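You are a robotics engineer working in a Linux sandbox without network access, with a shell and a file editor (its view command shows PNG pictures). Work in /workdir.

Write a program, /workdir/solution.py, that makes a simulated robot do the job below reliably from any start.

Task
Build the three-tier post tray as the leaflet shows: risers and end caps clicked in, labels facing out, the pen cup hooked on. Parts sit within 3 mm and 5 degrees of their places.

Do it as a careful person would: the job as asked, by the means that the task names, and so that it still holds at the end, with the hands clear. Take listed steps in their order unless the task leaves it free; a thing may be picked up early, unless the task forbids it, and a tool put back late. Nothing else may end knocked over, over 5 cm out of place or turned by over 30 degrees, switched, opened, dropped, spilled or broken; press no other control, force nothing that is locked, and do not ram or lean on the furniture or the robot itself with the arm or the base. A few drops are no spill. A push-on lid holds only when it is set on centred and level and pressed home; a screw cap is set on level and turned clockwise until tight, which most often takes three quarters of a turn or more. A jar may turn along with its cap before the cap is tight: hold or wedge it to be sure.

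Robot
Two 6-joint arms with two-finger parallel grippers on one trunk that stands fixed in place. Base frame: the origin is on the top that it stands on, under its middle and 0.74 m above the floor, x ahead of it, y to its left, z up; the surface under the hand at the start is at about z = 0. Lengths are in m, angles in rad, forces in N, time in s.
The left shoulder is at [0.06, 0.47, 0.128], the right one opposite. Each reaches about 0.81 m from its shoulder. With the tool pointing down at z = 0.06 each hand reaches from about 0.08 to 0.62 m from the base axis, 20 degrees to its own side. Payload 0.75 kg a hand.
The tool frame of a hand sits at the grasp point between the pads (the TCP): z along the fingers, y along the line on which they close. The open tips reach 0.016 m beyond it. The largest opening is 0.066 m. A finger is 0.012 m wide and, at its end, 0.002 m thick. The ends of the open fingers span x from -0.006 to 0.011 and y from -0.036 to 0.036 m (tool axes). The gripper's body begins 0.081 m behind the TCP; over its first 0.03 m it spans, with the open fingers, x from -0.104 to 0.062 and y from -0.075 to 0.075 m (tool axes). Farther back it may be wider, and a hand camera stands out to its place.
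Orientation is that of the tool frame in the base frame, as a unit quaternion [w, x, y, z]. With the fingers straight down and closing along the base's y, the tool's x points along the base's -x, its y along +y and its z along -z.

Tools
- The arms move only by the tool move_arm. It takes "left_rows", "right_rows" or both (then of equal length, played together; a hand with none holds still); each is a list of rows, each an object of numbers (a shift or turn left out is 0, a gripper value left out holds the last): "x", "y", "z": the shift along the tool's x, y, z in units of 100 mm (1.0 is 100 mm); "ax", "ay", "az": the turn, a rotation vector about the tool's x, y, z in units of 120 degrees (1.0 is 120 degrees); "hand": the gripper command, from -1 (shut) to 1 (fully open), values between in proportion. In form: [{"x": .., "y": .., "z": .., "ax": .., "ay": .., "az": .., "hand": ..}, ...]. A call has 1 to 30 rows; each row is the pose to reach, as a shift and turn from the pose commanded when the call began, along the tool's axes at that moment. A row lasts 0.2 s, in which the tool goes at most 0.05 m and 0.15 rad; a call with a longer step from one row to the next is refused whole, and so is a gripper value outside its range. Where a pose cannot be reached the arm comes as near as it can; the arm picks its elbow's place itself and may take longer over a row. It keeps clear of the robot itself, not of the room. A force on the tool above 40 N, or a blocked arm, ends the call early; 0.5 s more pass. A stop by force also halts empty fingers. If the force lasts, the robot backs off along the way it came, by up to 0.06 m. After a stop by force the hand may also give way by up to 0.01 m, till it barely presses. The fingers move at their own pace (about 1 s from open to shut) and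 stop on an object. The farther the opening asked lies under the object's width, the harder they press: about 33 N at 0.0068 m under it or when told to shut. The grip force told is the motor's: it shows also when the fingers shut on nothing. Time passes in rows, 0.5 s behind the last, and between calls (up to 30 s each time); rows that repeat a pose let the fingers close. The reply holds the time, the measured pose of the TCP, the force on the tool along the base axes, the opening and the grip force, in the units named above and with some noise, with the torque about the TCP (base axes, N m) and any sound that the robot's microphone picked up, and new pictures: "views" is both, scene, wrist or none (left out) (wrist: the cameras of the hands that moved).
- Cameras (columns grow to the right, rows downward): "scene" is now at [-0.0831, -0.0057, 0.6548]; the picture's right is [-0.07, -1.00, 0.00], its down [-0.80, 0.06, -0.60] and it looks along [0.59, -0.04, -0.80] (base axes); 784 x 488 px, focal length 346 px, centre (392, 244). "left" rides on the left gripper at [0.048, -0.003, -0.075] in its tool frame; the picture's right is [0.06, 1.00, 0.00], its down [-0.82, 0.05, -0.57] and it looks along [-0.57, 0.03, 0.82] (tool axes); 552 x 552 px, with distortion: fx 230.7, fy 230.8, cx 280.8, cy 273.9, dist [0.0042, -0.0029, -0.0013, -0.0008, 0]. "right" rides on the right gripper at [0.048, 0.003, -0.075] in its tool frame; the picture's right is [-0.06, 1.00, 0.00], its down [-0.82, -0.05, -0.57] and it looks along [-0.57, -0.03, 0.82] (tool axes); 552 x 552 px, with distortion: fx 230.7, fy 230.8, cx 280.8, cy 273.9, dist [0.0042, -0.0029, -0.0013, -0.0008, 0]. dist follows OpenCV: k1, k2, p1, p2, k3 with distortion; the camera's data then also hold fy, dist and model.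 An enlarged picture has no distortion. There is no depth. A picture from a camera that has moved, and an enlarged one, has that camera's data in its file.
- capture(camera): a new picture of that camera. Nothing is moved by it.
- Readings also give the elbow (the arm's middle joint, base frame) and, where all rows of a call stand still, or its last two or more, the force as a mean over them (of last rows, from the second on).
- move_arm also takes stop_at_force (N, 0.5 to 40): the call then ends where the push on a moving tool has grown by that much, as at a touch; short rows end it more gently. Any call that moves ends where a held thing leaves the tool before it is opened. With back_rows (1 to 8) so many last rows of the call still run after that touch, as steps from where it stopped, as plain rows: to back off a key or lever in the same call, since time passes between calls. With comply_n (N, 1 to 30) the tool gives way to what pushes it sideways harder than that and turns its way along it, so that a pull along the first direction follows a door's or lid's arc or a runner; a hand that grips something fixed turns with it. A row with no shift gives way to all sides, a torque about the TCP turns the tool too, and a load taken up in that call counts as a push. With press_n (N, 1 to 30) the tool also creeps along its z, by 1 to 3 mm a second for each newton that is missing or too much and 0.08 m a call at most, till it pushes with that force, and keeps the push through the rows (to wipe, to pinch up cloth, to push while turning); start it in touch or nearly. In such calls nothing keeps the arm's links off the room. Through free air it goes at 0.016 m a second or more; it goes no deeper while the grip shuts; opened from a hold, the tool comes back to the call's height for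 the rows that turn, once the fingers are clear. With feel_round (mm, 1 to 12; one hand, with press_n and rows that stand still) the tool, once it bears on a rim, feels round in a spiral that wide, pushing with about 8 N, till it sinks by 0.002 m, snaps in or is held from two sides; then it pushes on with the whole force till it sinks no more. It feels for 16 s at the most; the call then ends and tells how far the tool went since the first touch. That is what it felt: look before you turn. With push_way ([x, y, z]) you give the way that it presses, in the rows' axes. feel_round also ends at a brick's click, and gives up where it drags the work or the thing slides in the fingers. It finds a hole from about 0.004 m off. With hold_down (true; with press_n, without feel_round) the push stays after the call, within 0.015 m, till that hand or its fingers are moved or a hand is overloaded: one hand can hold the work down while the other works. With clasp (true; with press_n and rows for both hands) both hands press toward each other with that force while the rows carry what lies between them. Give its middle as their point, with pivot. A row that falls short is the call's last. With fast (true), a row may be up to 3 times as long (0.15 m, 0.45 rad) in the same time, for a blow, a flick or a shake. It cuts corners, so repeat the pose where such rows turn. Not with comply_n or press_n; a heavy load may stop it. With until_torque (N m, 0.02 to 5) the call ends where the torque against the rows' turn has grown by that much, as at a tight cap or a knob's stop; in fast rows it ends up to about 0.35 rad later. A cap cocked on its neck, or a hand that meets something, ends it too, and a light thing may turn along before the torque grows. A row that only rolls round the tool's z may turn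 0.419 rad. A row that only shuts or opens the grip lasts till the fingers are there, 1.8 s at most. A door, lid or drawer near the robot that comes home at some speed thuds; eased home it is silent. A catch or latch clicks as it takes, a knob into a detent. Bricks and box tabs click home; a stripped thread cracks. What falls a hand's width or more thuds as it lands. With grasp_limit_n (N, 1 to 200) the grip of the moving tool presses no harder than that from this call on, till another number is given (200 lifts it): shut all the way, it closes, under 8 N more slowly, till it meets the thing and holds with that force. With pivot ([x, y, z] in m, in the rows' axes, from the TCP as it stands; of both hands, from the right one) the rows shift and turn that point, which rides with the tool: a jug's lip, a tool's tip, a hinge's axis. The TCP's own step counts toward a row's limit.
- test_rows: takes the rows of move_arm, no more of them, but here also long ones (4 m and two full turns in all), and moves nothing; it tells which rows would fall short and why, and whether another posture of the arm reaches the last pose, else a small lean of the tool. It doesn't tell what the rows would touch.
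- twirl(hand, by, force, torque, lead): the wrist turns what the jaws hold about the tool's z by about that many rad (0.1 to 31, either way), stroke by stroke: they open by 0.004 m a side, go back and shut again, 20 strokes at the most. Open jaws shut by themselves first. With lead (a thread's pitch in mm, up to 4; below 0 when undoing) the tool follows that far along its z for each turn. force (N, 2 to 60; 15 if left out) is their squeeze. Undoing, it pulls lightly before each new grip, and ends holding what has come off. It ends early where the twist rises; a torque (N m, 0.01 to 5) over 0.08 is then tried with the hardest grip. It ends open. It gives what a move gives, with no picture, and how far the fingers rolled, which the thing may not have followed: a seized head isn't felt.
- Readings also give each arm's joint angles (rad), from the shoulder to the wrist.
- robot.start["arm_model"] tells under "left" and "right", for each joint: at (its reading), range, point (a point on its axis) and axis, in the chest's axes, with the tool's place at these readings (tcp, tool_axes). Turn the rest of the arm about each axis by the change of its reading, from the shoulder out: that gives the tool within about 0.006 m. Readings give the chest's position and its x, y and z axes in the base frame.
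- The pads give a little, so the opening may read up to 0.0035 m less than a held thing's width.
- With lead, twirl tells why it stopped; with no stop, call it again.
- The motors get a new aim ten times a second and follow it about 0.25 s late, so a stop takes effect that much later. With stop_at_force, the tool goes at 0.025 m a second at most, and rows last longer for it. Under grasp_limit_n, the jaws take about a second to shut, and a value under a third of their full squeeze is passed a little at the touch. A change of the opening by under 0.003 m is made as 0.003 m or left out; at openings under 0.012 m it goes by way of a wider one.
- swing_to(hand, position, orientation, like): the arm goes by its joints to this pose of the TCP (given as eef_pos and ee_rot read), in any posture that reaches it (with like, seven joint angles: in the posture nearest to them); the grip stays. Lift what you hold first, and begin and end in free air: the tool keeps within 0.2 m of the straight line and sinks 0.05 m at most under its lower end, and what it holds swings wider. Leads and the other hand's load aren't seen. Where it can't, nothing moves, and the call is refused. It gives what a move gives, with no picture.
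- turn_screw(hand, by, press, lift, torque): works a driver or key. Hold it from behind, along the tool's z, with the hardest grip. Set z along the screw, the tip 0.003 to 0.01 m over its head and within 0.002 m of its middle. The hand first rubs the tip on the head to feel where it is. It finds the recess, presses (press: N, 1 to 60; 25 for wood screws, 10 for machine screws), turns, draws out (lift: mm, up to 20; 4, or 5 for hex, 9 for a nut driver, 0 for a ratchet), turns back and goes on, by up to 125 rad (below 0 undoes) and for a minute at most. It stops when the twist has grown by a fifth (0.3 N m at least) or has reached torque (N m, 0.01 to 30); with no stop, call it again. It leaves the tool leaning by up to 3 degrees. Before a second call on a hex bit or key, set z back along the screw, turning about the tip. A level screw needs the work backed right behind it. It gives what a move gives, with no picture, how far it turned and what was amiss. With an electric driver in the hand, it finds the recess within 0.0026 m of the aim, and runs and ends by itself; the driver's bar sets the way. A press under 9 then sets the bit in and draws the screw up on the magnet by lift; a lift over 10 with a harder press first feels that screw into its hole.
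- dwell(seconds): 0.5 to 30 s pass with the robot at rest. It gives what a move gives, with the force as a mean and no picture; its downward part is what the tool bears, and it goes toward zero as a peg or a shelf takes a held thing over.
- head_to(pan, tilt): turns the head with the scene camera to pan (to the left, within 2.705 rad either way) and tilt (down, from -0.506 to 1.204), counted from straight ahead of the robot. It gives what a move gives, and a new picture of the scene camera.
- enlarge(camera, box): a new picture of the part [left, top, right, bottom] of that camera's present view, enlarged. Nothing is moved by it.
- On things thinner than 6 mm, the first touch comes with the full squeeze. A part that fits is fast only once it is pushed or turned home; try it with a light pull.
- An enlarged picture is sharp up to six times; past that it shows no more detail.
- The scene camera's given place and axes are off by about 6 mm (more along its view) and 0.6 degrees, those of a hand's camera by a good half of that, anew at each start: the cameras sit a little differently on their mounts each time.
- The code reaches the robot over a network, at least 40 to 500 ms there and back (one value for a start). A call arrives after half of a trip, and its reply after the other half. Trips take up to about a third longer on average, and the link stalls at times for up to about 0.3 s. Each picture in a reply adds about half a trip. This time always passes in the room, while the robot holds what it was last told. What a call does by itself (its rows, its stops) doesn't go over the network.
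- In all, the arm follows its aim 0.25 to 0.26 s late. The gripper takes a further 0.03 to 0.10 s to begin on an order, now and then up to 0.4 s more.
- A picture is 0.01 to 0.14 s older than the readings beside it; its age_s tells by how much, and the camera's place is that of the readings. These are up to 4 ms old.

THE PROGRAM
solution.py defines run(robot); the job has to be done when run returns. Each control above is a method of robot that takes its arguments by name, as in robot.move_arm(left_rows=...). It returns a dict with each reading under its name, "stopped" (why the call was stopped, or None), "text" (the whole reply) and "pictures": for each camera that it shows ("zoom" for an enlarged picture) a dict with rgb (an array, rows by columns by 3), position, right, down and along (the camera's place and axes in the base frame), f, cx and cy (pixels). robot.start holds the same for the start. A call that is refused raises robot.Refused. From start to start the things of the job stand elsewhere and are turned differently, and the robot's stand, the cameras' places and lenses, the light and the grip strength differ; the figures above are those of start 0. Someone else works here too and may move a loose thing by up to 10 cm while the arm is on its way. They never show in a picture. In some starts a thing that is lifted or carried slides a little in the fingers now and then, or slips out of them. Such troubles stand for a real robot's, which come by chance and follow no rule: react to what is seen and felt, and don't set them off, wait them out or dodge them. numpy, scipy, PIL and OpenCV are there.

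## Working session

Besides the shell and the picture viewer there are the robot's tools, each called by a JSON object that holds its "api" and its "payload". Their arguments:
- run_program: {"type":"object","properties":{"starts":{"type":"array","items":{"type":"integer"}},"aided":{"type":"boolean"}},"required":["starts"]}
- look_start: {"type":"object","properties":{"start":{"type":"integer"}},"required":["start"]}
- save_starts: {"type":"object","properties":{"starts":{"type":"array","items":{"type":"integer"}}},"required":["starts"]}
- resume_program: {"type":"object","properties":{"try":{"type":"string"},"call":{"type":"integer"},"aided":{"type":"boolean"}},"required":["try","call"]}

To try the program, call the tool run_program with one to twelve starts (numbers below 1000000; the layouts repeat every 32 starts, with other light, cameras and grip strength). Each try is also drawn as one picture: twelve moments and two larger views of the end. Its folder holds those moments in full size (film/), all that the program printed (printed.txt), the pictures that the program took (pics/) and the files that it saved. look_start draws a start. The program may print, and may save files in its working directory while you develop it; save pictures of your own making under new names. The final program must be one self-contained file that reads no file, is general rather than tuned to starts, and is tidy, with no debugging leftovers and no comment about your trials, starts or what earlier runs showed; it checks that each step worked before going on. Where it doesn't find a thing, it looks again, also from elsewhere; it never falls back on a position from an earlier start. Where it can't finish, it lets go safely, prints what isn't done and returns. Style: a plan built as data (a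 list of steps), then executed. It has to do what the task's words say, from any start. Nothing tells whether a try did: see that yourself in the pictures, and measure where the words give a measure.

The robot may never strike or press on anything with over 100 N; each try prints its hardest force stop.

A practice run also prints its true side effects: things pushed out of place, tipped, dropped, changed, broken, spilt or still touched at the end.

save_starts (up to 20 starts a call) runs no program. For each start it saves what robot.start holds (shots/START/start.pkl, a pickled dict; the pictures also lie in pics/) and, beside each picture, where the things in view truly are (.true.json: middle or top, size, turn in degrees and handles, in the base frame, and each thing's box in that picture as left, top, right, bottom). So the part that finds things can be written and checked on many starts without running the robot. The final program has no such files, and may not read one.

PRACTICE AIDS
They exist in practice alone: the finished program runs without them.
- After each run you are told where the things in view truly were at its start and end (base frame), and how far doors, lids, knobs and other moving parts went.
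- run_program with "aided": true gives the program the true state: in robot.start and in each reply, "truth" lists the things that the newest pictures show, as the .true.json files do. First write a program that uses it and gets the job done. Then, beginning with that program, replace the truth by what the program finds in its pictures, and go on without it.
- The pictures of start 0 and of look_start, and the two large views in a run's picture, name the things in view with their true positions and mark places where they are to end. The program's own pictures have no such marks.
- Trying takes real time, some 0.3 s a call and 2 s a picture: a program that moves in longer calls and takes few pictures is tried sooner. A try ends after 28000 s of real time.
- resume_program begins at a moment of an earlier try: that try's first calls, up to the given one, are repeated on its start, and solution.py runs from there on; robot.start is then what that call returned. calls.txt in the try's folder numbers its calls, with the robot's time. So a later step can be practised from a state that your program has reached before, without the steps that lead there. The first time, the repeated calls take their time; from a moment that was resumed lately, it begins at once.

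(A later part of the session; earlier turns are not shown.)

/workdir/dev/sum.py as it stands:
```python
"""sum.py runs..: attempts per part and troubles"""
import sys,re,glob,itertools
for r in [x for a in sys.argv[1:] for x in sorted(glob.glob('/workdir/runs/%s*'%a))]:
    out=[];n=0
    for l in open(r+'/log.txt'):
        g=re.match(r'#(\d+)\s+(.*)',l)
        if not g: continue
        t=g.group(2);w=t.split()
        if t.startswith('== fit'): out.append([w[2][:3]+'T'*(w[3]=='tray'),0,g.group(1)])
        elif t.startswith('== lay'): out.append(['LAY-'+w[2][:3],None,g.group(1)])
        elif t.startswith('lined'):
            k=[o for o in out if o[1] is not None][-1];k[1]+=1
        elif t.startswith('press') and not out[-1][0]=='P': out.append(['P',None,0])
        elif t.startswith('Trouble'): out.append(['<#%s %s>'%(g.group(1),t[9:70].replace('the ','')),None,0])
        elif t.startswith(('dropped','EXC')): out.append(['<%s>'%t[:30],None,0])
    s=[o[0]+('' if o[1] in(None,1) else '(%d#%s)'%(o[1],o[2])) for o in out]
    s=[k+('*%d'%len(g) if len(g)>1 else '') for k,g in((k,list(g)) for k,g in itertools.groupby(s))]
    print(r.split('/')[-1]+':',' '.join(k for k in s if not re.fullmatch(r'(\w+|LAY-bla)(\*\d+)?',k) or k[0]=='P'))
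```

{"api": "run_program", "payload": {"starts": [84,89,87,65,66,67,68,70,71,78,80,82]}}

```text
start 84: the program ran to its end; ended at 1225 s after 777 calls; force stops 0; side effects: none; picture: runs/023_start84/film.png
truly, at the start (base frame, m): black bottom tray middle [0.29, 0.061, 0.018], turned -77.0 degrees; blue middle tray middle [0.406, 0.383, 0.016], turned -86.0 degrees; orange top tray middle [0.52, -0.257, 0.016], turned -142.0 degrees; green label middle [0.19, -0.355, 0.014], turned 118.0 degrees; yellow label middle [0.218, -0.43, 0.014], turned -179.0 degrees; red label middle [0.27, -0.409, 0.014], turned 94.0 degrees; white divider middle [0.258, -0.25, 0.027], turned 0.0 degrees; white divider middle [0.289, -0.25, 0.027], turned 0.0 degrees; grey pen cup middle [0.508, -0.011, 0.035], turned -7.0 degrees; silver riser middle [0.283, 0.473, 0.044], turned -90.0 degrees; silver riser middle [0.283, 0.428, 0.044], turned -90.0 degrees; silver riser middle [0.283, 0.383, 0.044], turned -90.0 degrees; silver riser middle [0.283, 0.338, 0.044], turned -90.0 degrees; silver riser middle [0.283, 0.293, 0.044], turned -90.0 degrees; silver riser middle [0.283, 0.248, 0.044], turned -90.0 degrees; silver riser middle [0.235, 0.473, 0.044], turned -90.0 degrees
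truly, at the end (base frame, m): black bottom tray middle [0.266, 0.043, 0.018], turned -25.0 degrees; blue middle tray middle [0.266, 0.044, 0.106], turned -25.0 degrees; orange top tray middle [0.265, 0.045, 0.193], turned -25.0 degrees; green label middle [0.233, -0.028, 0.025], turned -25.0 degrees; yellow label middle [0.232, -0.026, 0.112], turned -25.0 degrees; red label middle [0.231, -0.026, 0.199], turned -25.0 degrees; white divider middle [0.299, 0.03, 0.203], turned 155.0 degrees; white divider middle [0.232, 0.061, 0.203], turned 155.0 degrees; grey pen cup middle [0.384, -0.012, 0.176], turned -25.0 degrees; silver riser middle [0.35, -0.064, 0.15], turned -56.0 degrees; silver riser middle [0.129, 0.038, 0.063], turned -132.0 degrees; silver riser middle [0.181, 0.151, 0.063], turned -116.0 degrees; silver riser middle [0.181, 0.152, 0.15], turned -101.0 degrees; silver riser middle [0.129, 0.039, 0.15], turned -101.0 degrees; black end cap middle [0.129, 0.04, 0.211], turned -70.0 degrees; black end cap middle [0.35, -0.063, 0.211], turned -25.0 degrees
The post tray is built.

start 89: the program ran to its end; ended at 1385 s after 839 calls; force stops 0; side effects: none; picture: runs/023_start89/film.png
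truly, at the start (base frame, m): black bottom tray middle [0.368, -0.029, 0.018], turned 95.0 degrees; blue middle tray middle [0.414, 0.26, 0.016], turned -89.0 degrees; orange top tray middle [0.483, -0.397, 0.016], turned 115.0 degrees; green label middle [0.193, -0.359, 0.014], turned -64.0 degrees; yellow label middle [0.143, -0.13, 0.014], turned 128.0 degrees; red label middle [0.254, -0.468, 0.019], turned -144.0 degrees; white divider middle [0.258, -0.35, 0.027], turned 0.0 degrees; white divider middle [0.289, -0.35, 0.027], turned 0.0 degrees; grey pen cup middle [0.552, -0.181, 0.035], turned -59.0 degrees; silver riser middle [0.283, 0.373, 0.044], turned -90.0 degrees; silver riser middle [0.283, 0.328, 0.044], turned -90.0 degrees; silver riser middle [0.283, 0.283, 0.044], turned -90.0 degrees; silver riser middle [0.283, 0.238, 0.044], turned -90.0 degrees; silver riser middle [0.283, 0.193, 0.044], turned -90.0 degrees; silver riser middle [0.283, 0.148, 0.044], turned -90.0 degrees; silver riser middle [0.235, 0.373, 0.044], turned -90.0 degrees
truly, at the end (base frame, m): black bottom tray middle [0.25, 0.007, 0.018], turned -15.0 degrees; blue middle tray middle [0.25, 0.008, 0.106], turned -15.0 degrees; orange top tray middle [0.25, 0.009, 0.193], turned -15.0 degrees; green label middle [0.23, -0.069, 0.025], turned -15.0 degrees; yellow label middle [0.229, -0.067, 0.112], turned -15.0 degrees; red label middle [0.231, -0.067, 0.199], turned -15.0 degrees; white divider middle [0.286, -0.001, 0.203], turned 165.0 degrees; white divider middle [0.214, 0.018, 0.203], turned -15.0 degrees; grey pen cup middle [0.377, -0.025, 0.176], turned -15.0 degrees; silver riser middle [0.116, -0.021, 0.15], turned 120.0 degrees; silver riser middle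 [0.116, -0.022, 0.063], turned 90.0 degrees; silver riser middle [0.147, 0.098, 0.063], turned 61.0 degrees; silver riser middle [0.352, -0.084, 0.063], turned -179.0 degrees; silver riser middle [0.148, 0.099, 0.15], turned 136.0 degrees; black end cap middle [0.384, 0.038, 0.211], turned 165.0 degrees; black end cap middle [0.148, 0.1, 0.211], turned 150.0 degrees
The post tray is built.

start 87: the program ran to its end; ended at 1524 s after 983 calls; force stops 0; side effects: none; picture: runs/023_start87/film.png
truly, at the start (base frame, m): black bottom tray middle [0.238, -0.075, 0.018], turned -163.0 degrees; blue middle tray middle [0.411, 0.283, 0.016], turned -83.0 degrees; orange top tray middle [0.587, -0.286, 0.016], turned 77.0 degrees; green label middle [0.201, -0.413, 0.014], turned 85.0 degrees; yellow label middle [0.318, -0.416, 0.014], turned 107.0 degrees; red label middle [0.172, -0.299, 0.014], turned 142.0 degrees; white divider middle [0.258, -0.35, 0.027], turned 0.0 degrees; white divider middle [0.289, -0.35, 0.027], turned 0.0 degrees; grey pen cup middle [0.437, -0.003, 0.035], turned 17.0 degrees; silver riser middle [0.283, 0.373, 0.044], turned -90.0 degrees; silver riser middle [0.283, 0.328, 0.044], turned -90.0 degrees; silver riser middle [0.283, 0.283, 0.044], turned -90.0 degrees; silver riser middle [0.283, 0.238, 0.044], turned -90.0 degrees; silver riser middle [0.283, 0.193, 0.044], turned -90.0 degrees; silver riser middle [0.283, 0.148, 0.044], turned -90.0 degrees; silver riser middle [0.235, 0.373, 0.044], turned -90.0 degrees
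truly, at the end (base frame, m): black bottom tray middle [0.257, 0.014, 0.018], turned -11.0 degrees; blue middle tray middle [0.257, 0.015, 0.106], turned -11.0 degrees; orange top tray middle [0.258, 0.015, 0.193], turned -11.0 degrees; green label middle [0.241, -0.063, 0.025], turned -10.0 degrees; yellow label middle [0.244, -0.062, 0.112], turned -11.0 degrees; red label middle [0.244, -0.061, 0.199], turned -11.0 degrees; white divider middle [0.294, 0.009, 0.203], turned 169.0 degrees; white divider middle [0.221, 0.023, 0.203], turned -11.0 degrees; grey pen cup middle [0.387, -0.008, 0.176], turned -11.0 degrees; silver riser middle [0.149, 0.098, 0.063], turned -131.0 degrees; silver riser middle [0.125, -0.024, 0.063], turned -86.0 degrees; silver riser middle [0.365, -0.07, 0.063], turned 171.0 degrees; silver riser middle [0.149, 0.099, 0.15], turned -70.0 degrees; silver riser middle [0.126, -0.023, 0.15], turned -56.0 degrees; black end cap middle [0.15, 0.099, 0.211], turned -41.0 degrees; black end cap middle [0.366, -0.069, 0.213], turned 21.0 degrees
The post tray is built.

start 65: the program ran to its end; ended at 1504 s after 860 calls; force stops 0; side effects: none; picture: runs/023_start65/film.png
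truly, at the start (base frame, m): black bottom tray middle [0.309, 0.105, 0.018], turned -90.0 degrees; blue middle tray middle [0.416, 0.435, 0.016], turned -90.0 degrees; orange top tray middle [0.515, -0.288, 0.016], turned 103.0 degrees; green label middle [0.152, -0.278, 0.014], turned -117.0 degrees; yellow label middle [0.509, -0.087, 0.014], turned 165.0 degrees; red label middle [0.184, -0.043, 0.014], turned 110.0 degrees; white divider middle [0.258, -0.2, 0.027], turned 0.0 degrees; white divider middle [0.289, -0.2, 0.027], turned 0.0 degrees; grey pen cup middle [0.437, 0.124, 0.035], turned -85.0 degrees; silver riser middle [0.283, 0.523, 0.044], turned -90.0 degrees; silver riser middle [0.283, 0.478, 0.044], turned -90.0 degrees; silver riser middle [0.283, 0.433, 0.044], turned -90.0 degrees; silver riser middle [0.283, 0.388, 0.044], turned -90.0 degrees; silver riser middle [0.283, 0.343, 0.044], turned -90.0 degrees; silver riser middle [0.283, 0.298, 0.044], turned -90.0 degrees; silver riser middle [0.235, 0.523, 0.044], turned -90.0 degrees
truly, at the end (base frame, m): black bottom tray middle [0.261, 0.066, 0.018], turned -24.0 degrees; blue middle tray middle [0.261, 0.067, 0.106], turned -24.0 degrees; orange top tray middle [0.261, 0.068, 0.193], turned -24.0 degrees; green label middle [0.229, -0.005, 0.025], turned -24.0 degrees; yellow label middle [0.229, -0.004, 0.112], turned -24.0 degrees; red label middle [0.23, -0.004, 0.199], turned -24.0 degrees; white divider middle [0.295, 0.054, 0.203], turned -24.0 degrees; white divider middle [0.228, 0.083, 0.203], turned 156.0 degrees; grey pen cup middle [0.381, 0.015, 0.176], turned -24.0 degrees; silver riser middle [0.347, -0.039, 0.15], turned 97.0 degrees; silver riser middle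 [0.124, 0.059, 0.063], turned 12.0 degrees; silver riser middle [0.175, 0.173, 0.063], turned 48.0 degrees; silver riser middle [0.347, -0.04, 0.063], turned 125.0 degrees; silver riser middle [0.175, 0.173, 0.15], turned -112.0 degrees; silver riser middle [0.125, 0.06, 0.15], turned -119.0 degrees; black end cap middle [0.124, 0.061, 0.211], turned -70.0 degrees
The post tray is built.

start 66: the program ran to its end; ended at 1065 s after 845 calls; force stops 0; side effects: none; picture: runs/023_start66/film.png
truly, at the start (base frame, m): black bottom tray middle [0.281, -0.029, 0.018], turned -35.0 degrees; blue middle tray middle [0.41, 0.274, 0.016], turned -88.0 degrees; orange top tray middle [0.567, -0.375, 0.016], turned 166.0 degrees; green label middle [0.136, -0.314, 0.014], turned 8.0 degrees; yellow label middle [0.334, -0.229, 0.014], turned -108.0 degrees; red label middle [0.381, -0.217, 0.014], turned -118.0 degrees; white divider middle [0.258, -0.35, 0.027], turned 0.0 degrees; white divider middle [0.289, -0.35, 0.027], turned 0.0 degrees; grey pen cup middle [0.484, -0.148, 0.035], turned -4.0 degrees; silver riser middle [0.283, 0.373, 0.044], turned -90.0 degrees; silver riser middle [0.283, 0.328, 0.044], turned -90.0 degrees; silver riser middle [0.283, 0.283, 0.044], turned -90.0 degrees; silver riser middle [0.283, 0.238, 0.044], turned -90.0 degrees; silver riser middle [0.283, 0.193, 0.044], turned -90.0 degrees; silver riser middle [0.283, 0.148, 0.044], turned -90.0 degrees; silver riser middle [0.235, 0.373, 0.044], turned -90.0 degrees
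truly, at the end (base frame, m): black bottom tray middle [0.256, 0.007, 0.018], turned -16.0 degrees; blue middle tray middle [0.255, 0.008, 0.106], turned -16.0 degrees; orange top tray middle [0.256, 0.009, 0.193], turned -16.0 degrees; green label middle [0.234, -0.068, 0.025], turned -17.0 degrees; yellow label middle [0.234, -0.067, 0.112], turned -16.0 degrees; red label middle [0.233, -0.066, 0.199], turned -16.0 degrees; white divider middle [0.291, -0.002, 0.203], turned -17.0 degrees; white divider middle [0.22, 0.02, 0.203], turned -16.0 degrees; grey pen cup middle [0.381, -0.028, 0.176], turned -16.0 degrees; silver riser middle [0.121, -0.017, 0.15], turned 87.0 degrees; silver riser middle [0.121, -0.018, 0.063], turned 70.0 degrees; silver riser middle [0.156, 0.101, 0.063], turned -136.0 degrees; silver riser middle [0.355, -0.087, 0.063], turned -172.0 degrees; silver riser middle [0.156, 0.102, 0.15], turned 164.0 degrees; black end cap middle [0.39, 0.034, 0.211], turned 179.0 degrees; black end cap middle [0.355, -0.085, 0.211], turned -166.0 degrees
The post tray is built.

start 67: the program ran to its end; ended at 1242 s after 840 calls; force stops 0; side effects: none; picture: runs/023_start67/film.png
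truly, at the start (base frame, m): black bottom tray middle [0.29, -0.05, 0.018], turned -91.0 degrees; blue middle tray middle [0.422, 0.267, 0.016], turned -88.0 degrees; orange top tray middle [0.511, -0.348, 0.016], turned 24.0 degrees; green label middle [0.17, -0.374, 0.014], turned 140.0 degrees; yellow label middle [0.154, -0.131, 0.014], turned 52.0 degrees; red label middle [0.182, -0.51, 0.014], turned 40.0 degrees; white divider middle [0.258, -0.35, 0.027], turned 0.0 degrees; white divider middle [0.289, -0.35, 0.027], turned 0.0 degrees; grey pen cup middle [0.471, -0.087, 0.035], turned -82.0 degrees; silver riser middle [0.283, 0.373, 0.044], turned -90.0 degrees; silver riser middle [0.283, 0.328, 0.044], turned -90.0 degrees; silver riser middle [0.283, 0.283, 0.044], turned -90.0 degrees; silver riser middle [0.283, 0.238, 0.044], turned -90.0 degrees; silver riser middle [0.283, 0.193, 0.044], turned -90.0 degrees; silver riser middle [0.283, 0.148, 0.044], turned -90.0 degrees; silver riser middle [0.235, 0.373, 0.044], turned -90.0 degrees
truly, at the end (base frame, m): black bottom tray middle [0.265, -0.001, 0.018], turned -14.0 degrees; blue middle tray middle [0.265, 0.0, 0.106], turned -14.0 degrees; orange top tray middle [0.265, 0.0, 0.193], turned -14.0 degrees; green label middle [0.246, -0.077, 0.025], turned -15.0 degrees; yellow label middle [0.247, -0.076, 0.112], turned -15.0 degrees; red label middle [0.246, -0.076, 0.199], turned -14.0 degrees; white divider middle [0.301, -0.009, 0.203], turned -14.0 degrees; white divider middle [0.229, 0.01, 0.203], turned -14.0 degrees; grey pen cup middle [0.392, -0.033, 0.176], turned -14.0 degrees; silver riser middle [0.368, -0.091, 0.15], turned -30.0 degrees; silver riser middle [0.132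, -0.031, 0.063], turned -109.0 degrees; silver riser middle [0.163, 0.089, 0.063], turned 75.0 degrees; silver riser middle [0.368, -0.092, 0.063], turned -162.0 degrees; silver riser middle [0.162, 0.09, 0.15], turned -75.0 degrees; silver riser middle [0.132, -0.03, 0.15], turned -60.0 degrees; black end cap middle [0.131, -0.03, 0.211], turned -26.0 degrees
The post tray is built.

start 68: the program ran to its end; ended at 1035 s after 814 calls; force stops 0; side effects: none; picture: runs/023_start68/film.png
truly, at the start (base frame, m): black bottom tray middle [0.309, 0.106, 0.018], turned -4.0 degrees; blue middle tray middle [0.416, 0.369, 0.016], turned -92.0 degrees; orange top tray middle [0.504, -0.324, 0.016], turned -78.0 degrees; green label middle [0.334, -0.117, 0.014], turned -153.0 degrees; yellow label middle [0.16, -0.115, 0.014], turned 82.0 degrees; red label middle [0.195, -0.334, 0.014], turned 69.0 degrees; white divider middle [0.258, -0.25, 0.027], turned 0.0 degrees; white divider middle [0.289, -0.25, 0.027], turned 0.0 degrees; grey pen cup middle [0.557, -0.042, 0.035], turned 84.0 degrees; silver riser middle [0.283, 0.473, 0.044], turned -90.0 degrees; silver riser middle [0.283, 0.428, 0.044], turned -90.0 degrees; silver riser middle [0.283, 0.383, 0.044], turned -90.0 degrees; silver riser middle [0.283, 0.338, 0.044], turned -90.0 degrees; silver riser middle [0.283, 0.293, 0.044], turned -90.0 degrees; silver riser middle [0.283, 0.248, 0.044], turned -90.0 degrees; silver riser middle [0.235, 0.473, 0.044], turned -90.0 degrees
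truly, at the end (base frame, m): black bottom tray middle [0.266, 0.051, 0.018], turned -24.0 degrees; blue middle tray middle [0.266, 0.052, 0.106], turned -24.0 degrees; orange top tray middle [0.266, 0.053, 0.193], turned -24.0 degrees; green label middle [0.232, -0.02, 0.025], turned -25.0 degrees; yellow label middle [0.233, -0.019, 0.112], turned -24.0 degrees; red label middle [0.234, -0.019, 0.199], turned -25.0 degrees; white divider middle [0.299, 0.038, 0.203], turned -25.0 degrees; white divider middle [0.232, 0.068, 0.203], turned 156.0 degrees; grey pen cup middle [0.385, -0.001, 0.176], turned -24.0 degrees; silver riser middle [0.18, 0.159, 0.15], turned 67.0 degrees; silver riser middle [0.129, 0.045, 0.063], turned 33.0 degrees; silver riser middle [0.181, 0.158, 0.063], turned 43.0 degrees; silver riser middle [0.351, -0.056, 0.063], turned 155.0 degrees; silver riser middle [0.129, 0.046, 0.15], turned 95.0 degrees; silver riser middle [0.351, -0.055, 0.15], turned 138.0 degrees; black end cap middle [0.129, 0.047, 0.211], turned 125.0 degrees
The post tray is built.

start 70: the program ran to its end; ended at 980 s after 790 calls; force stops 0; side effects: none; picture: runs/023_start70/film.png
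truly, at the start (base frame, m): black bottom tray middle [0.29, 0.057, 0.018], turned 71.0 degrees; blue middle tray middle [0.424, 0.382, 0.016], turned -87.0 degrees; orange top tray middle [0.51, -0.297, 0.016], turned 176.0 degrees; green label middle [0.149, -0.161, 0.014], turned -83.0 degrees; yellow label middle [0.184, -0.397, 0.014], turned 160.0 degrees; red label middle [0.387, -0.137, 0.014], turned 57.0 degrees; white divider middle [0.258, -0.25, 0.027], turned 0.0 degrees; white divider middle [0.289, -0.25, 0.027], turned 0.0 degrees; grey pen cup middle [0.464, -0.141, 0.035], turned -24.0 degrees; silver riser middle [0.283, 0.473, 0.044], turned -90.0 degrees; silver riser middle [0.283, 0.428, 0.044], turned -90.0 degrees; silver riser middle [0.283, 0.383, 0.044], turned -90.0 degrees; silver riser middle [0.283, 0.338, 0.044], turned -90.0 degrees; silver riser middle [0.283, 0.293, 0.044], turned -90.0 degrees; silver riser middle [0.283, 0.248, 0.044], turned -90.0 degrees; silver riser middle [0.235, 0.473, 0.044], turned -90.0 degrees
truly, at the end (base frame, m): black bottom tray middle [0.265, 0.043, 0.018], turned -25.0 degrees; blue middle tray middle [0.265, 0.044, 0.106], turned -25.0 degrees; orange top tray middle [0.265, 0.045, 0.193], turned -25.0 degrees; green label middle [0.231, -0.027, 0.025], turned -25.0 degrees; yellow label middle [0.233, -0.027, 0.112], turned -25.0 degrees; red label middle [0.232, -0.026, 0.199], turned -25.0 degrees; white divider middle [0.299, 0.029, 0.203], turned -25.0 degrees; white divider middle [0.231, 0.06, 0.203], turned -25.0 degrees; grey pen cup middle [0.383, -0.012, 0.176], turned -25.0 degrees; silver riser middle [0.349, -0.064, 0.15], turned -56.0 degrees; silver riser middle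 [0.129, 0.039, 0.063], turned 34.0 degrees; silver riser middle [0.181, 0.151, 0.063], turned -115.0 degrees; silver riser middle [0.349, -0.065, 0.063], turned 156.0 degrees; silver riser middle [0.181, 0.152, 0.15], turned -104.0 degrees; silver riser middle [0.128, 0.039, 0.15], turned -101.0 degrees; black end cap middle [0.128, 0.04, 0.211], turned -70.0 degrees
The post tray is built.

start 71: the program ran to its end; ended at 1083 s after 880 calls; force stops 0; side effects: none; picture: runs/023_start71/film.png
truly, at the start (base frame, m): black bottom tray middle [0.289, 0.061, 0.018], turned -94.0 degrees; blue middle tray middle [0.4, 0.394, 0.016], turned -87.0 degrees; orange top tray middle [0.526, -0.255, 0.016], turned 20.0 degrees; green label middle [0.236, -0.393, 0.014], turned -14.0 degrees; yellow label middle [0.129, -0.265, 0.014], turned 15.0 degrees; red label middle [0.435, -0.109, 0.014], turned -174.0 degrees; white divider middle [0.258, -0.25, 0.027], turned 0.0 degrees; white divider middle [0.289, -0.25, 0.027], turned 0.0 degrees; grey pen cup middle [0.552, -0.067, 0.035], turned 146.0 degrees; silver riser middle [0.283, 0.473, 0.044], turned -90.0 degrees; silver riser middle [0.283, 0.428, 0.044], turned -90.0 degrees; silver riser middle [0.283, 0.383, 0.044], turned -90.0 degrees; silver riser middle [0.283, 0.338, 0.044], turned -90.0 degrees; silver riser middle [0.283, 0.293, 0.044], turned -90.0 degrees; silver riser middle [0.283, 0.248, 0.044], turned -90.0 degrees; silver riser middle [0.235, 0.473, 0.044], turned -90.0 degrees
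truly, at the end (base frame, m): black bottom tray middle [0.272, 0.042, 0.018], turned -25.0 degrees; blue middle tray middle [0.272, 0.043, 0.106], turned -25.0 degrees; orange top tray middle [0.272, 0.044, 0.193], turned -25.0 degrees; green label middle [0.238, -0.029, 0.025], turned -25.0 degrees; yellow label middle [0.238, -0.028, 0.112], turned -25.0 degrees; red label middle [0.238, -0.027, 0.199], turned -25.0 degrees; white divider middle [0.305, 0.029, 0.203], turned 155.0 degrees; white divider middle [0.238, 0.059, 0.203], turned -25.0 degrees; grey pen cup middle [0.39, -0.012, 0.176], turned -25.0 degrees; silver riser middle [0.187, 0.151, 0.15], turned 150.0 degrees; silver riser middle [0.135, 0.038, 0.063], turned 17.0 degrees; silver riser middle [0.188, 0.15, 0.063], turned 43.0 degrees; silver riser middle [0.356, -0.066, 0.063], turned 140.0 degrees; silver riser middle [0.135, 0.039, 0.15], turned 95.0 degrees; silver riser middle [0.356, -0.065, 0.15], turned 139.0 degrees; black end cap middle [0.135, 0.039, 0.211], turned 125.0 degrees
The post tray is built.

start 78: the program ran to its end; ended at 2811 s after 1729 calls; force stops 0; side effects: none; picture: runs/023_start78/film.png
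truly, at the start (base frame, m): black bottom tray middle [0.285, -0.043, 0.018], turned -90.0 degrees; blue middle tray middle [0.416, 0.256, 0.016], turned -89.0 degrees; orange top tray middle [0.488, -0.383, 0.016], turned 73.0 degrees; green label middle [0.165, -0.186, 0.014], turned -101.0 degrees; yellow label middle [0.176, -0.366, 0.004], turned 36.0 degrees; red label middle [0.18, -0.306, 0.014], turned 100.0 degrees; white divider middle [0.258, -0.35, 0.027], turned 0.0 degrees; white divider middle [0.289, -0.35, 0.027], turned 0.0 degrees; grey pen cup middle [0.495, -0.159, 0.035], turned 158.0 degrees; silver riser middle [0.283, 0.373, 0.044], turned -90.0 degrees; silver riser middle [0.283, 0.328, 0.044], turned -90.0 degrees; silver riser middle [0.283, 0.283, 0.044], turned -90.0 degrees; silver riser middle [0.283, 0.238, 0.044], turned -90.0 degrees; silver riser middle [0.283, 0.193, 0.044], turned -90.0 degrees; silver riser middle [0.283, 0.148, 0.044], turned -90.0 degrees; silver riser middle [0.235, 0.373, 0.044], turned -90.0 degrees
truly, at the end (base frame, m): black bottom tray middle [0.264, -0.003, 0.018], turned -15.0 degrees; blue middle tray middle [0.264, -0.002, 0.106], turned -15.0 degrees; orange top tray middle [0.264, -0.001, 0.193], turned -15.0 degrees; green label middle [0.243, -0.078, 0.025], turned -15.0 degrees; yellow label middle [0.1, -0.213, 0.004], turned -15.0 degrees; red label middle [0.242, -0.077, 0.199], turned -16.0 degrees; white divider middle [0.299, -0.01, 0.203], turned -15.0 degrees; white divider middle [0.228, 0.008, 0.203], turned -15.0 degrees; grey pen cup middle [0.39, -0.035, 0.176], turned -15.0 degrees; silver riser middle [0.365, -0.094, 0.15], turned -31.0 degrees; silver riser middle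 [0.398, 0.025, 0.063], turned -62.0 degrees; silver riser middle [0.162, 0.089, 0.063], turned -106.0 degrees; silver riser middle [0.13, -0.031, 0.063], turned -91.0 degrees; silver riser middle [0.365, -0.095, 0.063], turned 166.0 degrees; silver riser middle [0.162, 0.09, 0.15], turned -91.0 degrees; silver riser middle [0.13, -0.03, 0.15], turned -61.0 degrees
Not done: green label on the black tray; yellow label on the blue tray

start 80: the program ran to its end; ended at 1071 s after 885 calls; force stops 0; side effects: none; picture: runs/023_start80/film.png
truly, at the start (base frame, m): black bottom tray middle [0.358, -0.053, 0.018], turned -84.0 degrees; blue middle tray middle [0.407, 0.302, 0.016], turned -92.0 degrees; orange top tray middle [0.414, -0.35, 0.016], turned -91.0 degrees; green label middle [0.292, -0.47, 0.019], turned 116.0 degrees; yellow label middle [0.197, -0.435, 0.014], turned -94.0 degrees; red label middle [0.177, -0.223, 0.014], turned 140.0 degrees; white divider middle [0.258, -0.35, 0.027], turned 0.0 degrees; white divider middle [0.289, -0.35, 0.027], turned 0.0 degrees; grey pen cup middle [0.498, -0.111, 0.035], turned 95.0 degrees; silver riser middle [0.283, 0.373, 0.044], turned -90.0 degrees; silver riser middle [0.283, 0.328, 0.044], turned -90.0 degrees; silver riser middle [0.283, 0.283, 0.044], turned -90.0 degrees; silver riser middle [0.283, 0.238, 0.044], turned -90.0 degrees; silver riser middle [0.283, 0.193, 0.044], turned -90.0 degrees; silver riser middle [0.283, 0.148, 0.044], turned -90.0 degrees; silver riser middle [0.235, 0.373, 0.044], turned -90.0 degrees
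truly, at the end (base frame, m): black bottom tray middle [0.261, 0.009, 0.018], turned -15.0 degrees; blue middle tray middle [0.261, 0.009, 0.106], turned -15.0 degrees; orange top tray middle [0.261, 0.01, 0.193], turned -15.0 degrees; green label middle [0.239, -0.066, 0.025], turned -15.0 degrees; yellow label middle [0.241, -0.066, 0.112], turned -15.0 degrees; red label middle [0.244, -0.067, 0.199], turned -15.0 degrees; white divider middle [0.297, 0.0, 0.203], turned -15.0 degrees; white divider middle [0.225, 0.019, 0.203], turned -15.0 degrees; grey pen cup middle [0.388, -0.024, 0.176], turned -15.0 degrees; silver riser middle [0.127, -0.019, 0.15], turned 104.0 degrees; silver riser middle [0.127, -0.019, 0.063], turned 74.0 degrees; silver riser middle [0.159, 0.101, 0.063], turned -135.0 degrees; silver riser middle [0.362, -0.082, 0.063], turned 180.0 degrees; silver riser middle [0.159, 0.101, 0.15], turned 135.0 degrees; silver riser middle [0.363, -0.082, 0.15], turned 150.0 degrees; black end cap middle [0.364, -0.081, 0.211], turned 148.0 degrees
The post tray is built.

start 82: the program ran to its end; ended at 1096 s after 872 calls; force stops 0; side effects: none; picture: runs/023_start82/film.png
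truly, at the start (base frame, m): black bottom tray middle [0.217, -0.022, 0.018], turned -176.0 degrees; blue middle tray middle [0.416, 0.297, 0.016], turned -89.0 degrees; orange top tray middle [0.545, -0.321, 0.016], turned 90.0 degrees; green label middle [0.154, -0.285, 0.014], turned 158.0 degrees; yellow label middle [0.524, -0.141, 0.014], turned -176.0 degrees; red label middle [0.206, -0.179, 0.018], turned -142.0 degrees; white divider middle [0.258, -0.3, 0.027], turned 0.0 degrees; white divider middle [0.289, -0.3, 0.027], turned 0.0 degrees; grey pen cup middle [0.452, 0.052, 0.035], turned -123.0 degrees; silver riser middle [0.283, 0.423, 0.044], turned -90.0 degrees; silver riser middle [0.283, 0.378, 0.044], turned -90.0 degrees; silver riser middle [0.283, 0.333, 0.044], turned -90.0 degrees; silver riser middle [0.283, 0.288, 0.044], turned -90.0 degrees; silver riser middle [0.283, 0.243, 0.044], turned -90.0 degrees; silver riser middle [0.283, 0.198, 0.044], turned -90.0 degrees; silver riser middle [0.235, 0.423, 0.044], turned -90.0 degrees
truly, at the end (base frame, m): black bottom tray middle [0.249, 0.013, 0.018], turned -25.0 degrees; blue middle tray middle [0.25, 0.013, 0.106], turned -25.0 degrees; orange top tray middle [0.251, 0.013, 0.193], turned -25.0 degrees; green label middle [0.217, -0.058, 0.025], turned -24.0 degrees; yellow label middle [0.217, -0.058, 0.112], turned -25.0 degrees; red label middle [0.218, -0.057, 0.199], turned -25.0 degrees; white divider middle [0.284, -0.002, 0.203], turned -25.0 degrees; white divider middle [0.217, 0.028, 0.203], turned -25.0 degrees; grey pen cup middle [0.37, -0.041, 0.176], turned -25.0 degrees; silver riser middle [0.335, -0.094, 0.15], turned -56.0 degrees; silver riser middle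 [0.113, 0.007, 0.063], turned 64.0 degrees; silver riser middle [0.164, 0.12, 0.063], turned -122.0 degrees; silver riser middle [0.334, -0.095, 0.063], turned 171.0 degrees; silver riser middle [0.113, 0.008, 0.15], turned 93.0 degrees; silver riser middle [0.165, 0.121, 0.15], turned 155.0 degrees; black end cap middle [0.336, -0.094, 0.211], turned 140.0 degrees
The post tray is built.
```

```bash
cd /workdir; cp -r src /tmp/src_023; python3 dev/sum.py 023 | cut -c1-600
```

```text
023_start65: LAY-pen P P div(3#617) end(2#809)
023_start66: ris(2#71) P P ris(2#318) P div(3#598)
023_start67: LAY-gre bluT(3#281) LAY-pen P
023_start68: P div(2#499) LAY-pen
023_start70: ris(2#138) bluT(0#247) <#249 blue tray is not where it was> div(2#560) P
023_start71: <#142 left arm stopped: stopped in row 1 (left hand): held > P P P P P div(3#609) LAY-pen P
023_start78: ris(2#289) LAY-yel*42 div(2#1416) <#1678 no hand gets at green label> <#1680 no hand gets at green label> <#1682 no hand gets at green label> <#1684 no hand gets at yellow label> <#1686 no hand gets at yellow label> <#1688 no hand gets at yellow label>
023_start80: LAY-end <#96 black tray is not where it was> end(5#710) <#771 end cap 2 does not go in> P
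023_start82: P gre(4#228) P P LAY-end
023_start84: ris(2#70) bluT(0#245) <#247 blue tray is not where it was> ris(2#286) pen(2#588)
023_start87: LAY-pen <#54 pen cup is not where it was> LAY-pen ris(2#132) P gre(0#279) <#296 hand does not get to green label> bluT(2#342) P P div(5#688) <#751 right arm cannot reach that far> <#753 no room for hand where divider 1 goes>
023_start89: div(5#540) <#597 right arm cannot reach that far> <#597 no room for hand where divider 1 goes> div(2#617)
```

```bash
cd /workdir && grep -n "==\|####\|Trouble\|found\|ink\|read" runs/023_start78/log.txt | sed -n 8,110p | cut -c1-150
```

```text
43:#14    ink green label -0.3954 2.2967257 2.4044
44:#14 found green label True [165.5 -189.9 -0.3 -0.4 -0.1 -101.4]
54:#15    ink yellow label -0.8257 3.2731676 3.1878
55:#15 found yellow label True [184.6 -381.6 5.9 -87.1 -28.3 28.0]
61:#16    ink red label -0.2725 1.0590624 1.1043
62:#16 found red label True [180.1 -310.5 0.3 0.3 0.2 100.1]
64:#17 found riser 1 True [281.9 369.4 44.3 0.1 -0.1 0.2]
66:#18 found riser 2 True [282.2 324.4 44.2 -0.0 -0.1 0.2]
68:#19 found riser 3 True [282.5 279.4 44.2 -0.1 -0.1 0.2]
70:#20 found riser 4 True [282.8 234.3 44.2 -0.1 -0.1 0.2]
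72:#21 found riser 5 True [283.1 189.2 44.3 -0.1 0.1 0.2]
74:#22 found riser 6 True [283.3 144.4 44.4 -0.1 0.1 0.1]
76:#23 found riser 7 True [234.7 369.2 44.4 0.0 -0.1 0.1]
78:#24 found riser 8 True [234.9 324.2 44.4 -0.0 -0.1 0.1]
80:#25 found end cap 1 True [234.8 278.8 16.8 -0.1 0.1 0.1]
82:#26 found end cap 2 True [234.9 233.7 16.8 -0.1 0.1 0.1]
84:#27 found end cap 3 True [235.0 188.7 16.9 0.0 0.0 0.1]
86:#28 found end cap 4 True [235.1 143.6 17.0 0.0 0.0 0.1]
88:#29 found divider 1 True [259.9 -354.9 4.4 -0.1 0.2 0.1]
90:#30 found divider 2 True [291.1 -354.8 4.4 -0.1 0.4 0.1]
94:#47 == lay black tray right [0.0 78.5 22.0 -180.0 0.0 0.0] 3.0154 [305.3 -45.0 3.0 0.0 0.0 30.0]
105:#72 found black tray True [303.3 -46.6 0.7 -1.0 -0.5 30.1]
106:#72 == lay black tray left [0.0 78.5 22.0 0.0 180.0 0.0] 1.1646 [265.0 0.0 3.0 0.0 0.0 -15.0]
117:#95 found black tray True [264.7 -0.4 3.3 -0.1 0.1 -14.9]
118:#95 #### step black tray True
119:#95 == fit riser 6 left [0.0 0.0 16.0 0.0 145.6 0.0] 0.036 1.0127
145:#126 #### step riser True
146:#126 == fit riser 3 left [0.0 0.0 16.0 0.0 157.1 0.0] 0.036 0.8338
172:#155 #### step riser True
173:#155 == fit riser 4 left [0.0 0.0 16.0 0.0 151.4 0.0] 0.036 0.78
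200:#185 #### step riser True
201:#185 == fit riser 5 left [0.0 0.0 16.0 0.0 151.4 0.0] 0.036 0.7922
228:#215 #### step riser True
229:#215 == fit green label right [0.4 -0.0 25.0 -179.8 0.0 9.0] 0.028 1.0441
253:#249   read 0.6192
254:#249    ink green label -0.4433 2.0794702 2.3854
256:#250 #### step green label True
257:#252 == fit blue tray left [-0.0 78.5 26.0 0.0 180.0 0.0] 0.023 1.35
281:#288 found black tray True [264.1 0.1 3.2 -0.0 0.0 -14.6]
283:#289 #### step blue tray True
284:#289 == fit riser 1 left [0.0 0.0 16.0 0.0 139.9 0.0] 0.036 1.0679
322:#329 #### step riser True
323:#329 == fit riser 2 left [0.0 0.0 16.0 0.0 151.4 0.0] 0.036 0.7679
349:#361 #### step riser True
350:#361 == fit riser 7 left [0.0 0.0 16.0 0.0 151.4 0.0] 0.036 0.7333
376:#391 #### step riser True
377:#391 == fit riser 8 left [0.0 0.0 16.0 0.0 151.4 0.0] 0.036 0.7549
403:#424 #### step riser True
404:#424 == lay yellow label right [3.5 -17.2 14.0 12.2 -121.2 -121.2] 15.1046 [107.0 -222.1 4.0 -87.8 -23.5 23.5]
417:#446 found yellow label True [107.9 -220.8 6.3 -89.3 -24.1 23.1]
418:#446 == lay yellow label right [-0.0 -17.4 11.7 -63.8 63.8 72.6] 13.7287 [93.0 -222.1 4.0 -87.8 23.5 -23.5]
429:#467 found yellow label True [92.2 -221.1 5.1 -88.6 23.8 -23.5]
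430:#467 == lay yellow label right [-0.0 -17.5 13.5 -68.0 68.0 70.1] 13.7292 [96.4 -223.5 4.0 -89.4 11.8 -11.8]
441:#489 found yellow label True [98.8 -222.8 5.7 -90.7 12.3 -11.6]
442:#489 == lay yellow label right [-0.0 -17.5 13.5 -68.0 68.0 70.1] 13.7267 [96.4 -223.5 4.0 -89.4 11.8 -11.8]
453:#510 found yellow label True [95.8 -222.2 5.7 -90.7 12.1 -11.6]
454:#510 == lay yellow label right [-0.0 -17.5 13.5 -68.0 68.0 70.1] 13.7255 [96.4 -223.5 4.0 -89.4 11.8 -11.8]
465:#531 found yellow label True [96.2 -221.7 5.9 -90.7 12.3 -11.6]
466:#531 == lay yellow label right [-0.0 -17.5 13.5 -68.0 68.0 70.1] 13.7278 [96.4 -223.5 4.0 -89.4 11.8 -11.8]
477:#552 found yellow label True [95.9 -221.9 5.8 -90.6 12.4 -11.7]
478:#552 == lay yellow label right [-0.0 -17.5 13.5 -68.0 68.0 70.1] 13.7277 [96.4 -223.5 4.0 -89.4 11.8 -11.8]
489:#573 found yellow label True [96.8 -222.5 5.8 -90.6 12.2 -11.7]
490:#573 == lay yellow label right [-0.0 -17.5 13.5 -68.0 68.0 70.1] 13.7231 [96.4 -223.5 4.0 -89.4 11.8 -11.8]
501:#594 found yellow label True [95.5 -222.5 5.7 -90.7 12.0 -11.5]
502:#594 == lay yellow label right [-0.0 -17.5 13.5 -68.0 68.0 70.1] 13.7223 [96.4 -223.5 4.0 -89.4 11.8 -11.8]
513:#615 found yellow label True [97.4 -221.7 5.6 -90.7 12.1 -11.7]
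514:#615 == lay yellow label right [-0.0 -17.5 13.5 -68.0 68.0 70.1] 13.7222 [96.4 -223.5 4.0 -89.4 11.8 -11.8]
525:#638 found yellow label True [97.8 -223.4 5.5 -90.6 12.4 -11.7]
526:#638 == lay yellow label right [-0.0 -17.5 13.5 -68.0 68.0 70.1] 13.7228 [96.4 -223.5 4.0 -89.4 11.8 -11.8]
537:#660 found yellow label True [96.2 -220.9 5.5 -90.7 12.0 -11.5]
538:#660 == lay yellow label right [-0.0 -17.5 13.5 -68.0 68.0 70.1] 13.725 [96.4 -223.5 4.0 -89.4 11.8 -11.8]
549:#681 found yellow label True [96.4 -222.7 5.6 -90.6 12.2 -11.6]
550:#681 == lay yellow label right [-0.0 -17.5 13.5 -68.0 68.0 70.1] 13.7235 [96.4 -223.5 4.0 -89.4 11.8 -11.8]
561:#702 found yellow label True [96.9 -223.0 5.6 -90.7 12.1 -11.5]
562:#702 == lay yellow label right [-0.0 -17.5 13.5 -68.0 68.0 70.1] 13.7206 [96.4 -223.5 4.0 -89.4 11.8 -11.8]
573:#724 found yellow label True [96.4 -223.2 5.5 -90.8 12.1 -11.6]
574:#724 == lay yellow label right [-0.0 -17.5 13.5 -68.0 68.0 70.1] 13.7213 [96.4 -223.5 4.0 -89.4 11.8 -11.8]
585:#744 found yellow label True [96.2 -221.9 5.5 -90.7 12.1 -11.4]
586:#744 == lay yellow label right [-0.0 -17.5 13.5 -68.0 68.0 70.1] 13.7193 [96.4 -223.5 4.0 -89.4 11.8 -11.8]
597:#765 found yellow label True [96.9 -222.7 5.5 -90.7 12.0 -11.5]
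598:#765 == lay yellow label right [-0.0 -17.5 13.5 -68.0 68.0 70.1] 13.7199 [96.4 -223.5 4.0 -89.4 11.8 -11.8]
609:#786 found yellow label True [97.0 -222.0 5.4 -90.6 12.4 -11.9]
610:#786 == lay yellow label right [-0.0 -17.5 13.5 -68.0 68.0 70.1] 13.7203 [96.4 -223.5 4.0 -89.4 11.8 -11.8]
621:#808 found yellow label True [96.3 -220.9 5.4 -90.6 12.1 -11.6]
622:#808 == lay yellow label right [-0.0 -17.5 13.5 -68.0 68.0 70.1] 13.7204 [96.4 -223.5 4.0 -89.4 11.8 -11.8]
633:#830 found yellow label True [97.3 -220.2 5.3 -90.4 12.6 -11.8]
634:#830 == lay yellow label right [-0.0 -17.5 13.5 -68.0 68.0 70.1] 13.7264 [96.4 -223.5 4.0 -89.4 11.8 -11.8]
645:#851 found yellow label True [96.9 -222.5 5.5 -90.6 12.1 -11.7]
646:#851 == lay yellow label right [-0.0 -17.5 13.5 -68.0 68.0 70.1] 13.7166 [96.4 -223.5 4.0 -89.4 11.8 -11.8]
657:#871 found yellow label True [96.3 -223.0 5.3 -90.7 12.2 -11.7]
658:#871 == lay yellow label right [-0.0 -17.5 13.5 -68.0 68.0 70.1] 13.7184 [96.4 -223.5 4.0 -89.4 11.8 -11.8]
669:#892 found yellow label True [97.2 -222.3 5.5 -90.7 12.2 -11.6]
670:#892 == lay yellow label right [-0.0 -17.5 13.5 -68.0 68.0 70.1] 13.7176 [96.4 -223.5 4.0 -89.4 11.8 -11.8]
681:#912 found yellow label True [96.9 -223.5 5.4 -90.7 12.1 -11.8]
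682:#912 == lay yellow label right [-0.0 -17.5 13.5 -68.0 68.0 70.1] 13.7154 [96.4 -223.5 4.0 -89.4 11.8 -11.8]
693:#933 found yellow label True [97.2 -220.4 5.1 -90.3 12.1 -11.5]
694:#933 == lay yellow label right [-0.0 -17.5 13.5 -68.0 68.0 70.1] 13.7261 [96.4 -223.5 4.0 -89.4 11.8 -11.8]
705:#954 found yellow label True [96.5 -224.1 5.3 -90.7 12.0 -11.6]
706:#954 == lay yellow label right [-0.0 -17.5 13.5 -68.0 68.0 70.1] 13.7196 [96.4 -223.5 4.0 -89.4 11.8 -11.8]
717:#974 found yellow label True [97.0 -221.8 5.2 -90.7 12.5 -11.9]
718:#974 == lay yellow label right [-0.0 -17.5 13.5 -68.0 68.0 70.1] 13.7255 [96.4 -223.5 4.0 -89.4 11.8 -11.8]
729:#998 found yellow label True [95.8 -221.9 5.4 -90.7 11.9 -11.3]
730:#998 == lay yellow label right [-0.0 -17.5 13.5 -68.0 68.0 70.1] 13.722 [96.4 -223.5 4.0 -89.4 11.8 -11.8]
```

```bash
cd /workdir && tail -n 42 runs/023_start78/log.txt | cut -c1-150 | head -24; sed -n 250,256p runs/023_start78/log.txt | cut -c1-150; (python3 dev/replay.py runs/023_start78 470 & python3 dev/replay.py runs/023_start89 ; wait)
```

```text
#1688 confirm yellow label 112.3303 0.7615
#1688 found yellow label True [97.3 -224.3 4.3 -90.4 11.9 -11.7]
#1688 Trouble: no hand gets at the yellow label
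#1688 #### step yellow label False
#1690 confirm yellow label 112.3459 0.7603
#1690 found yellow label True [97.2 -224.2 4.4 -90.4 11.9 -11.7]
#1691   seated 31.6082 0.7928 [2.6 -0.3 -1.1 2.6 -0.1 -1.0]
#1691 == fit red label right [0.0 0.0 21.0 0.0 168.5 0.0] 0.028 1.0756
#1693   look 43.6937 0.6528 0.6528 [8.2 2.4 36.0 0.2 -0.2 -0.2]
#1697   look 47.6778 0.6599 0.6599 [4.9 0.3 16.7 -0.2 0.1 -0.1]
#1699   look 50.0773 0.6478 0.6478 [0.2 -1.4 1.6 0.3 0.1 -0.4]
#1700   grip 0.0073 33.2
#1702   held 0.3 [[39.6, 0.57]] [0.3 -0.0 1.3 0.2 0.0 -0.3]
#1702   held 5 [[38.72, 0.56]] [0.4 0.0 0.9 0.2 0.4 -0.3]
#1704   held 0.3 [[40.04, 0.6], [60.27, 0.41]] [0.4 0.0 1.1 0.3 -0.0 -0.4]
#1704   held 5 [[40.09, 0.61], [60.1, 0.41]] [0.5 0.0 0.6 0.3 0.7 -0.4]
#1704   seat [0.3 -0.5 29.9 0.3 -0.3 30.1]
#1706   held 0.3 [[39.73, 0.55], [64.26, 0.51]] [0.5 0.0 1.1 0.3 0.0 -0.4]
#1706   held 5 [[39.82, 0.55], [64.26, 0.52]] [0.6 0.0 0.8 0.3 0.4 -0.3]
#1706   seat [-0.3 0.9 19.5 -0.3 0.9 19.5]
#1708   pinpoint [[[98.1, 51.71], [61.1, 31.37]], [[0.0, 0.0], [38.8, 22.84]]] [-0.7 0.9 20.0 -0.7 0.7 19.6]
#1709   lined [0.0 0.0] [0.2 0.3 16.7 0.2 0.2 16.5]
#1710   down [1.2 -0.1 12.9 1.2 -0.2 13.0] [2.3 7.3 2.0]
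#1711   down [1.2 0.6 5.1 1.2 0.6 5.2] [-0.5 1.5 2.9]
#239   down [-0.1 0.6 0.1 -0.1 0.6 0.1] [-0.1 0.2 3.3]
#240   pushed [-0.0 0.3 -0.1 -0.0 0.5 0.2] [-1.2 -1.2 9.7]
#244   after [42.85, 0.54] [-0.2 0.3 -0.6 -0.2 0.5 -0.5]
#249   read 0.6192
#249    ink green label -0.4433 2.0794702 2.3854
#250   seated 39.6867 0.858 [-0.1 0.3 -0.3 -0.1 0.4 -0.4]
#250 #### step green label True
runs/023_start78 470 230 197 s
diverged at 645 move_arm capture
runs/023_start89 645 304 224 s
```

```bash
cd /workdir && grep -n "^#167[5-9]" runs/023_start78/log.txt | cut -c1-150; echo; for r in runs/023_*; do echo $r $(grep -B1 -h "#### step .* label\|== fit .* label" $r/log.txt | grep seated | awk '{printf "(%.0f %.2f %s %s %s) ", $3,$4,$5,$6,$7}'); done
```

```text
1183:#1677   seated 25.7307 0.6526 [-0.2 0.3 -0.5]
1184:#1677 #### step end cap True
1185:#1678   seated 22.2541 0.917 [-0.1 0.8 2.9 -0.1 1.1 2.4]
1186:#1678 Trouble: no hand gets at the green label

runs/023_start65 (40 0.50 [0.1 -0.3 -0.2) (56 0.93 [-0.8 -0.3 -0.1) (42 0.81 [3.3 0.0 -0.3) (41 0.80 [1.0 0.3 -0.5) (40 0.43 [0.2 -0.6 0.1) (56 0.87 [-0.7 -0.4 0.1) (45 0.74 [1.0 0.2 -0.0)
runs/023_start66 (28 0.89 [0.3 0.1 -0.4) (28 0.84 [1.0 -0.3 -0.6) (32 0.76 [-0.2 -0.7 -0.6) (11 0.90 [0.6 0.1 -0.3) (18 0.82 [0.9 -0.1 -0.3) (29 0.88 [-1.0 -0.2 0.0)
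runs/023_start67 (39 0.85 [-0.2 0.1 -0.2) (42 0.76 [1.4 0.4 -0.4) (43 0.77 [0.6 0.3 0.1) (17 0.89 [-0.1 -0.3 0.4) (18 0.64 [1.2 0.0 0.1) (40 0.85 [0.3 0.1 0.2)
runs/023_start68 (40 0.49 [-1.6 -0.1 -0.3) (30 0.88 [-0.2 -0.2 -0.5) (42 0.79 [-1.4 -0.3 -0.5) (38 0.62 [-1.3 0.9 -0.1) (56 0.92 [-0.3 -0.2 0.3) (40 0.85 [-3.0 0.2 0.1) (44 0.78 [1.4 0.1 -0.1)
runs/023_start70 (40 0.49 [-1.1 -0.2 -0.3) (30 0.83 [0.9 0.4 -0.2) (42 0.78 [0.1 0.1 -0.3) (41 0.43 [-1.5 -0.8 0.8) (57 0.92 [0.8 0.3 0.4) (44 0.75 [0.1 -0.0 0.5)
runs/023_start71 (40 0.51 [-0.3 -0.3 -0.4) (33 0.91 [-0.6 -0.3 -0.3) (43 0.82 [-0.7 -0.7 -0.2) (39 0.56 [-0.3 -0.7 -0.3) (54 0.94 [-0.8 -0.3 0.2) (43 0.81 [-1.1 -0.1 -0.0)
runs/023_start78 (40 0.86 [-0.1 0.3 -0.3) (36 0.71 [2.9 -0.5 0.1) (30 0.67 [1.8 -0.0 -0.1) (32 0.79 [2.6 -0.3 -1.1) (26 0.68 [-1.3 -0.2 -0.2)
runs/023_start80 (28 0.87 [-1.2 0.2 -0.4) (32 0.77 [0.5 0.4 -0.5) (28 0.58 [2.2 -0.0 -0.2) (12 0.81 [-1.1 0.1 0.0) (14 0.80 [0.4 0.4 -0.1) (30 0.83 [2.4 -0.3 -0.1)
runs/023_start82 (42 0.55 [-0.1 0.1 0.0) (37 0.86 [0.2 0.1 0.1) (36 0.70 [-0.0 0.3 -0.2) (33 0.69 [-0.1 1.0 0.6) (55 0.90 [-0.1 0.2 0.3) (42 0.86 [-0.7 0.4 -0.0)
runs/023_start84 (39 0.53 [0.0 0.3 -0.5) (34 0.87 [-0.9 0.5 -0.0) (42 0.84 [-0.8 -0.6 -0.1) (40 0.52 [-0.4 -0.3 0.8) (56 0.91 [-0.9 0.3 0.1) (43 0.83 [-1.2 -0.0 -0.1)
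runs/023_start87 (29 0.90 [-1.2 -0.2 -0.4) (45 0.74 [1.6 0.4 -0.2) (39 0.74 [0.7 -0.2 -0.3) (24 0.89 [-1.3 -0.3 1.0) (18 0.76 [1.6 0.2 0.1) (41 0.88 [0.9 0.1 -0.0)
runs/023_start89 (31 0.85 [-0.3 -0.0 -0.4) (31 0.71 [-0.5 0.5 -0.5) (29 0.59 [1.0 -0.6 -0.3) (17 0.83 [-0.3 -0.1 -0.1) (15 0.74 [-0.7 0.4 -0.0) (28 0.79 [0.1 -0.2 0.1)
```

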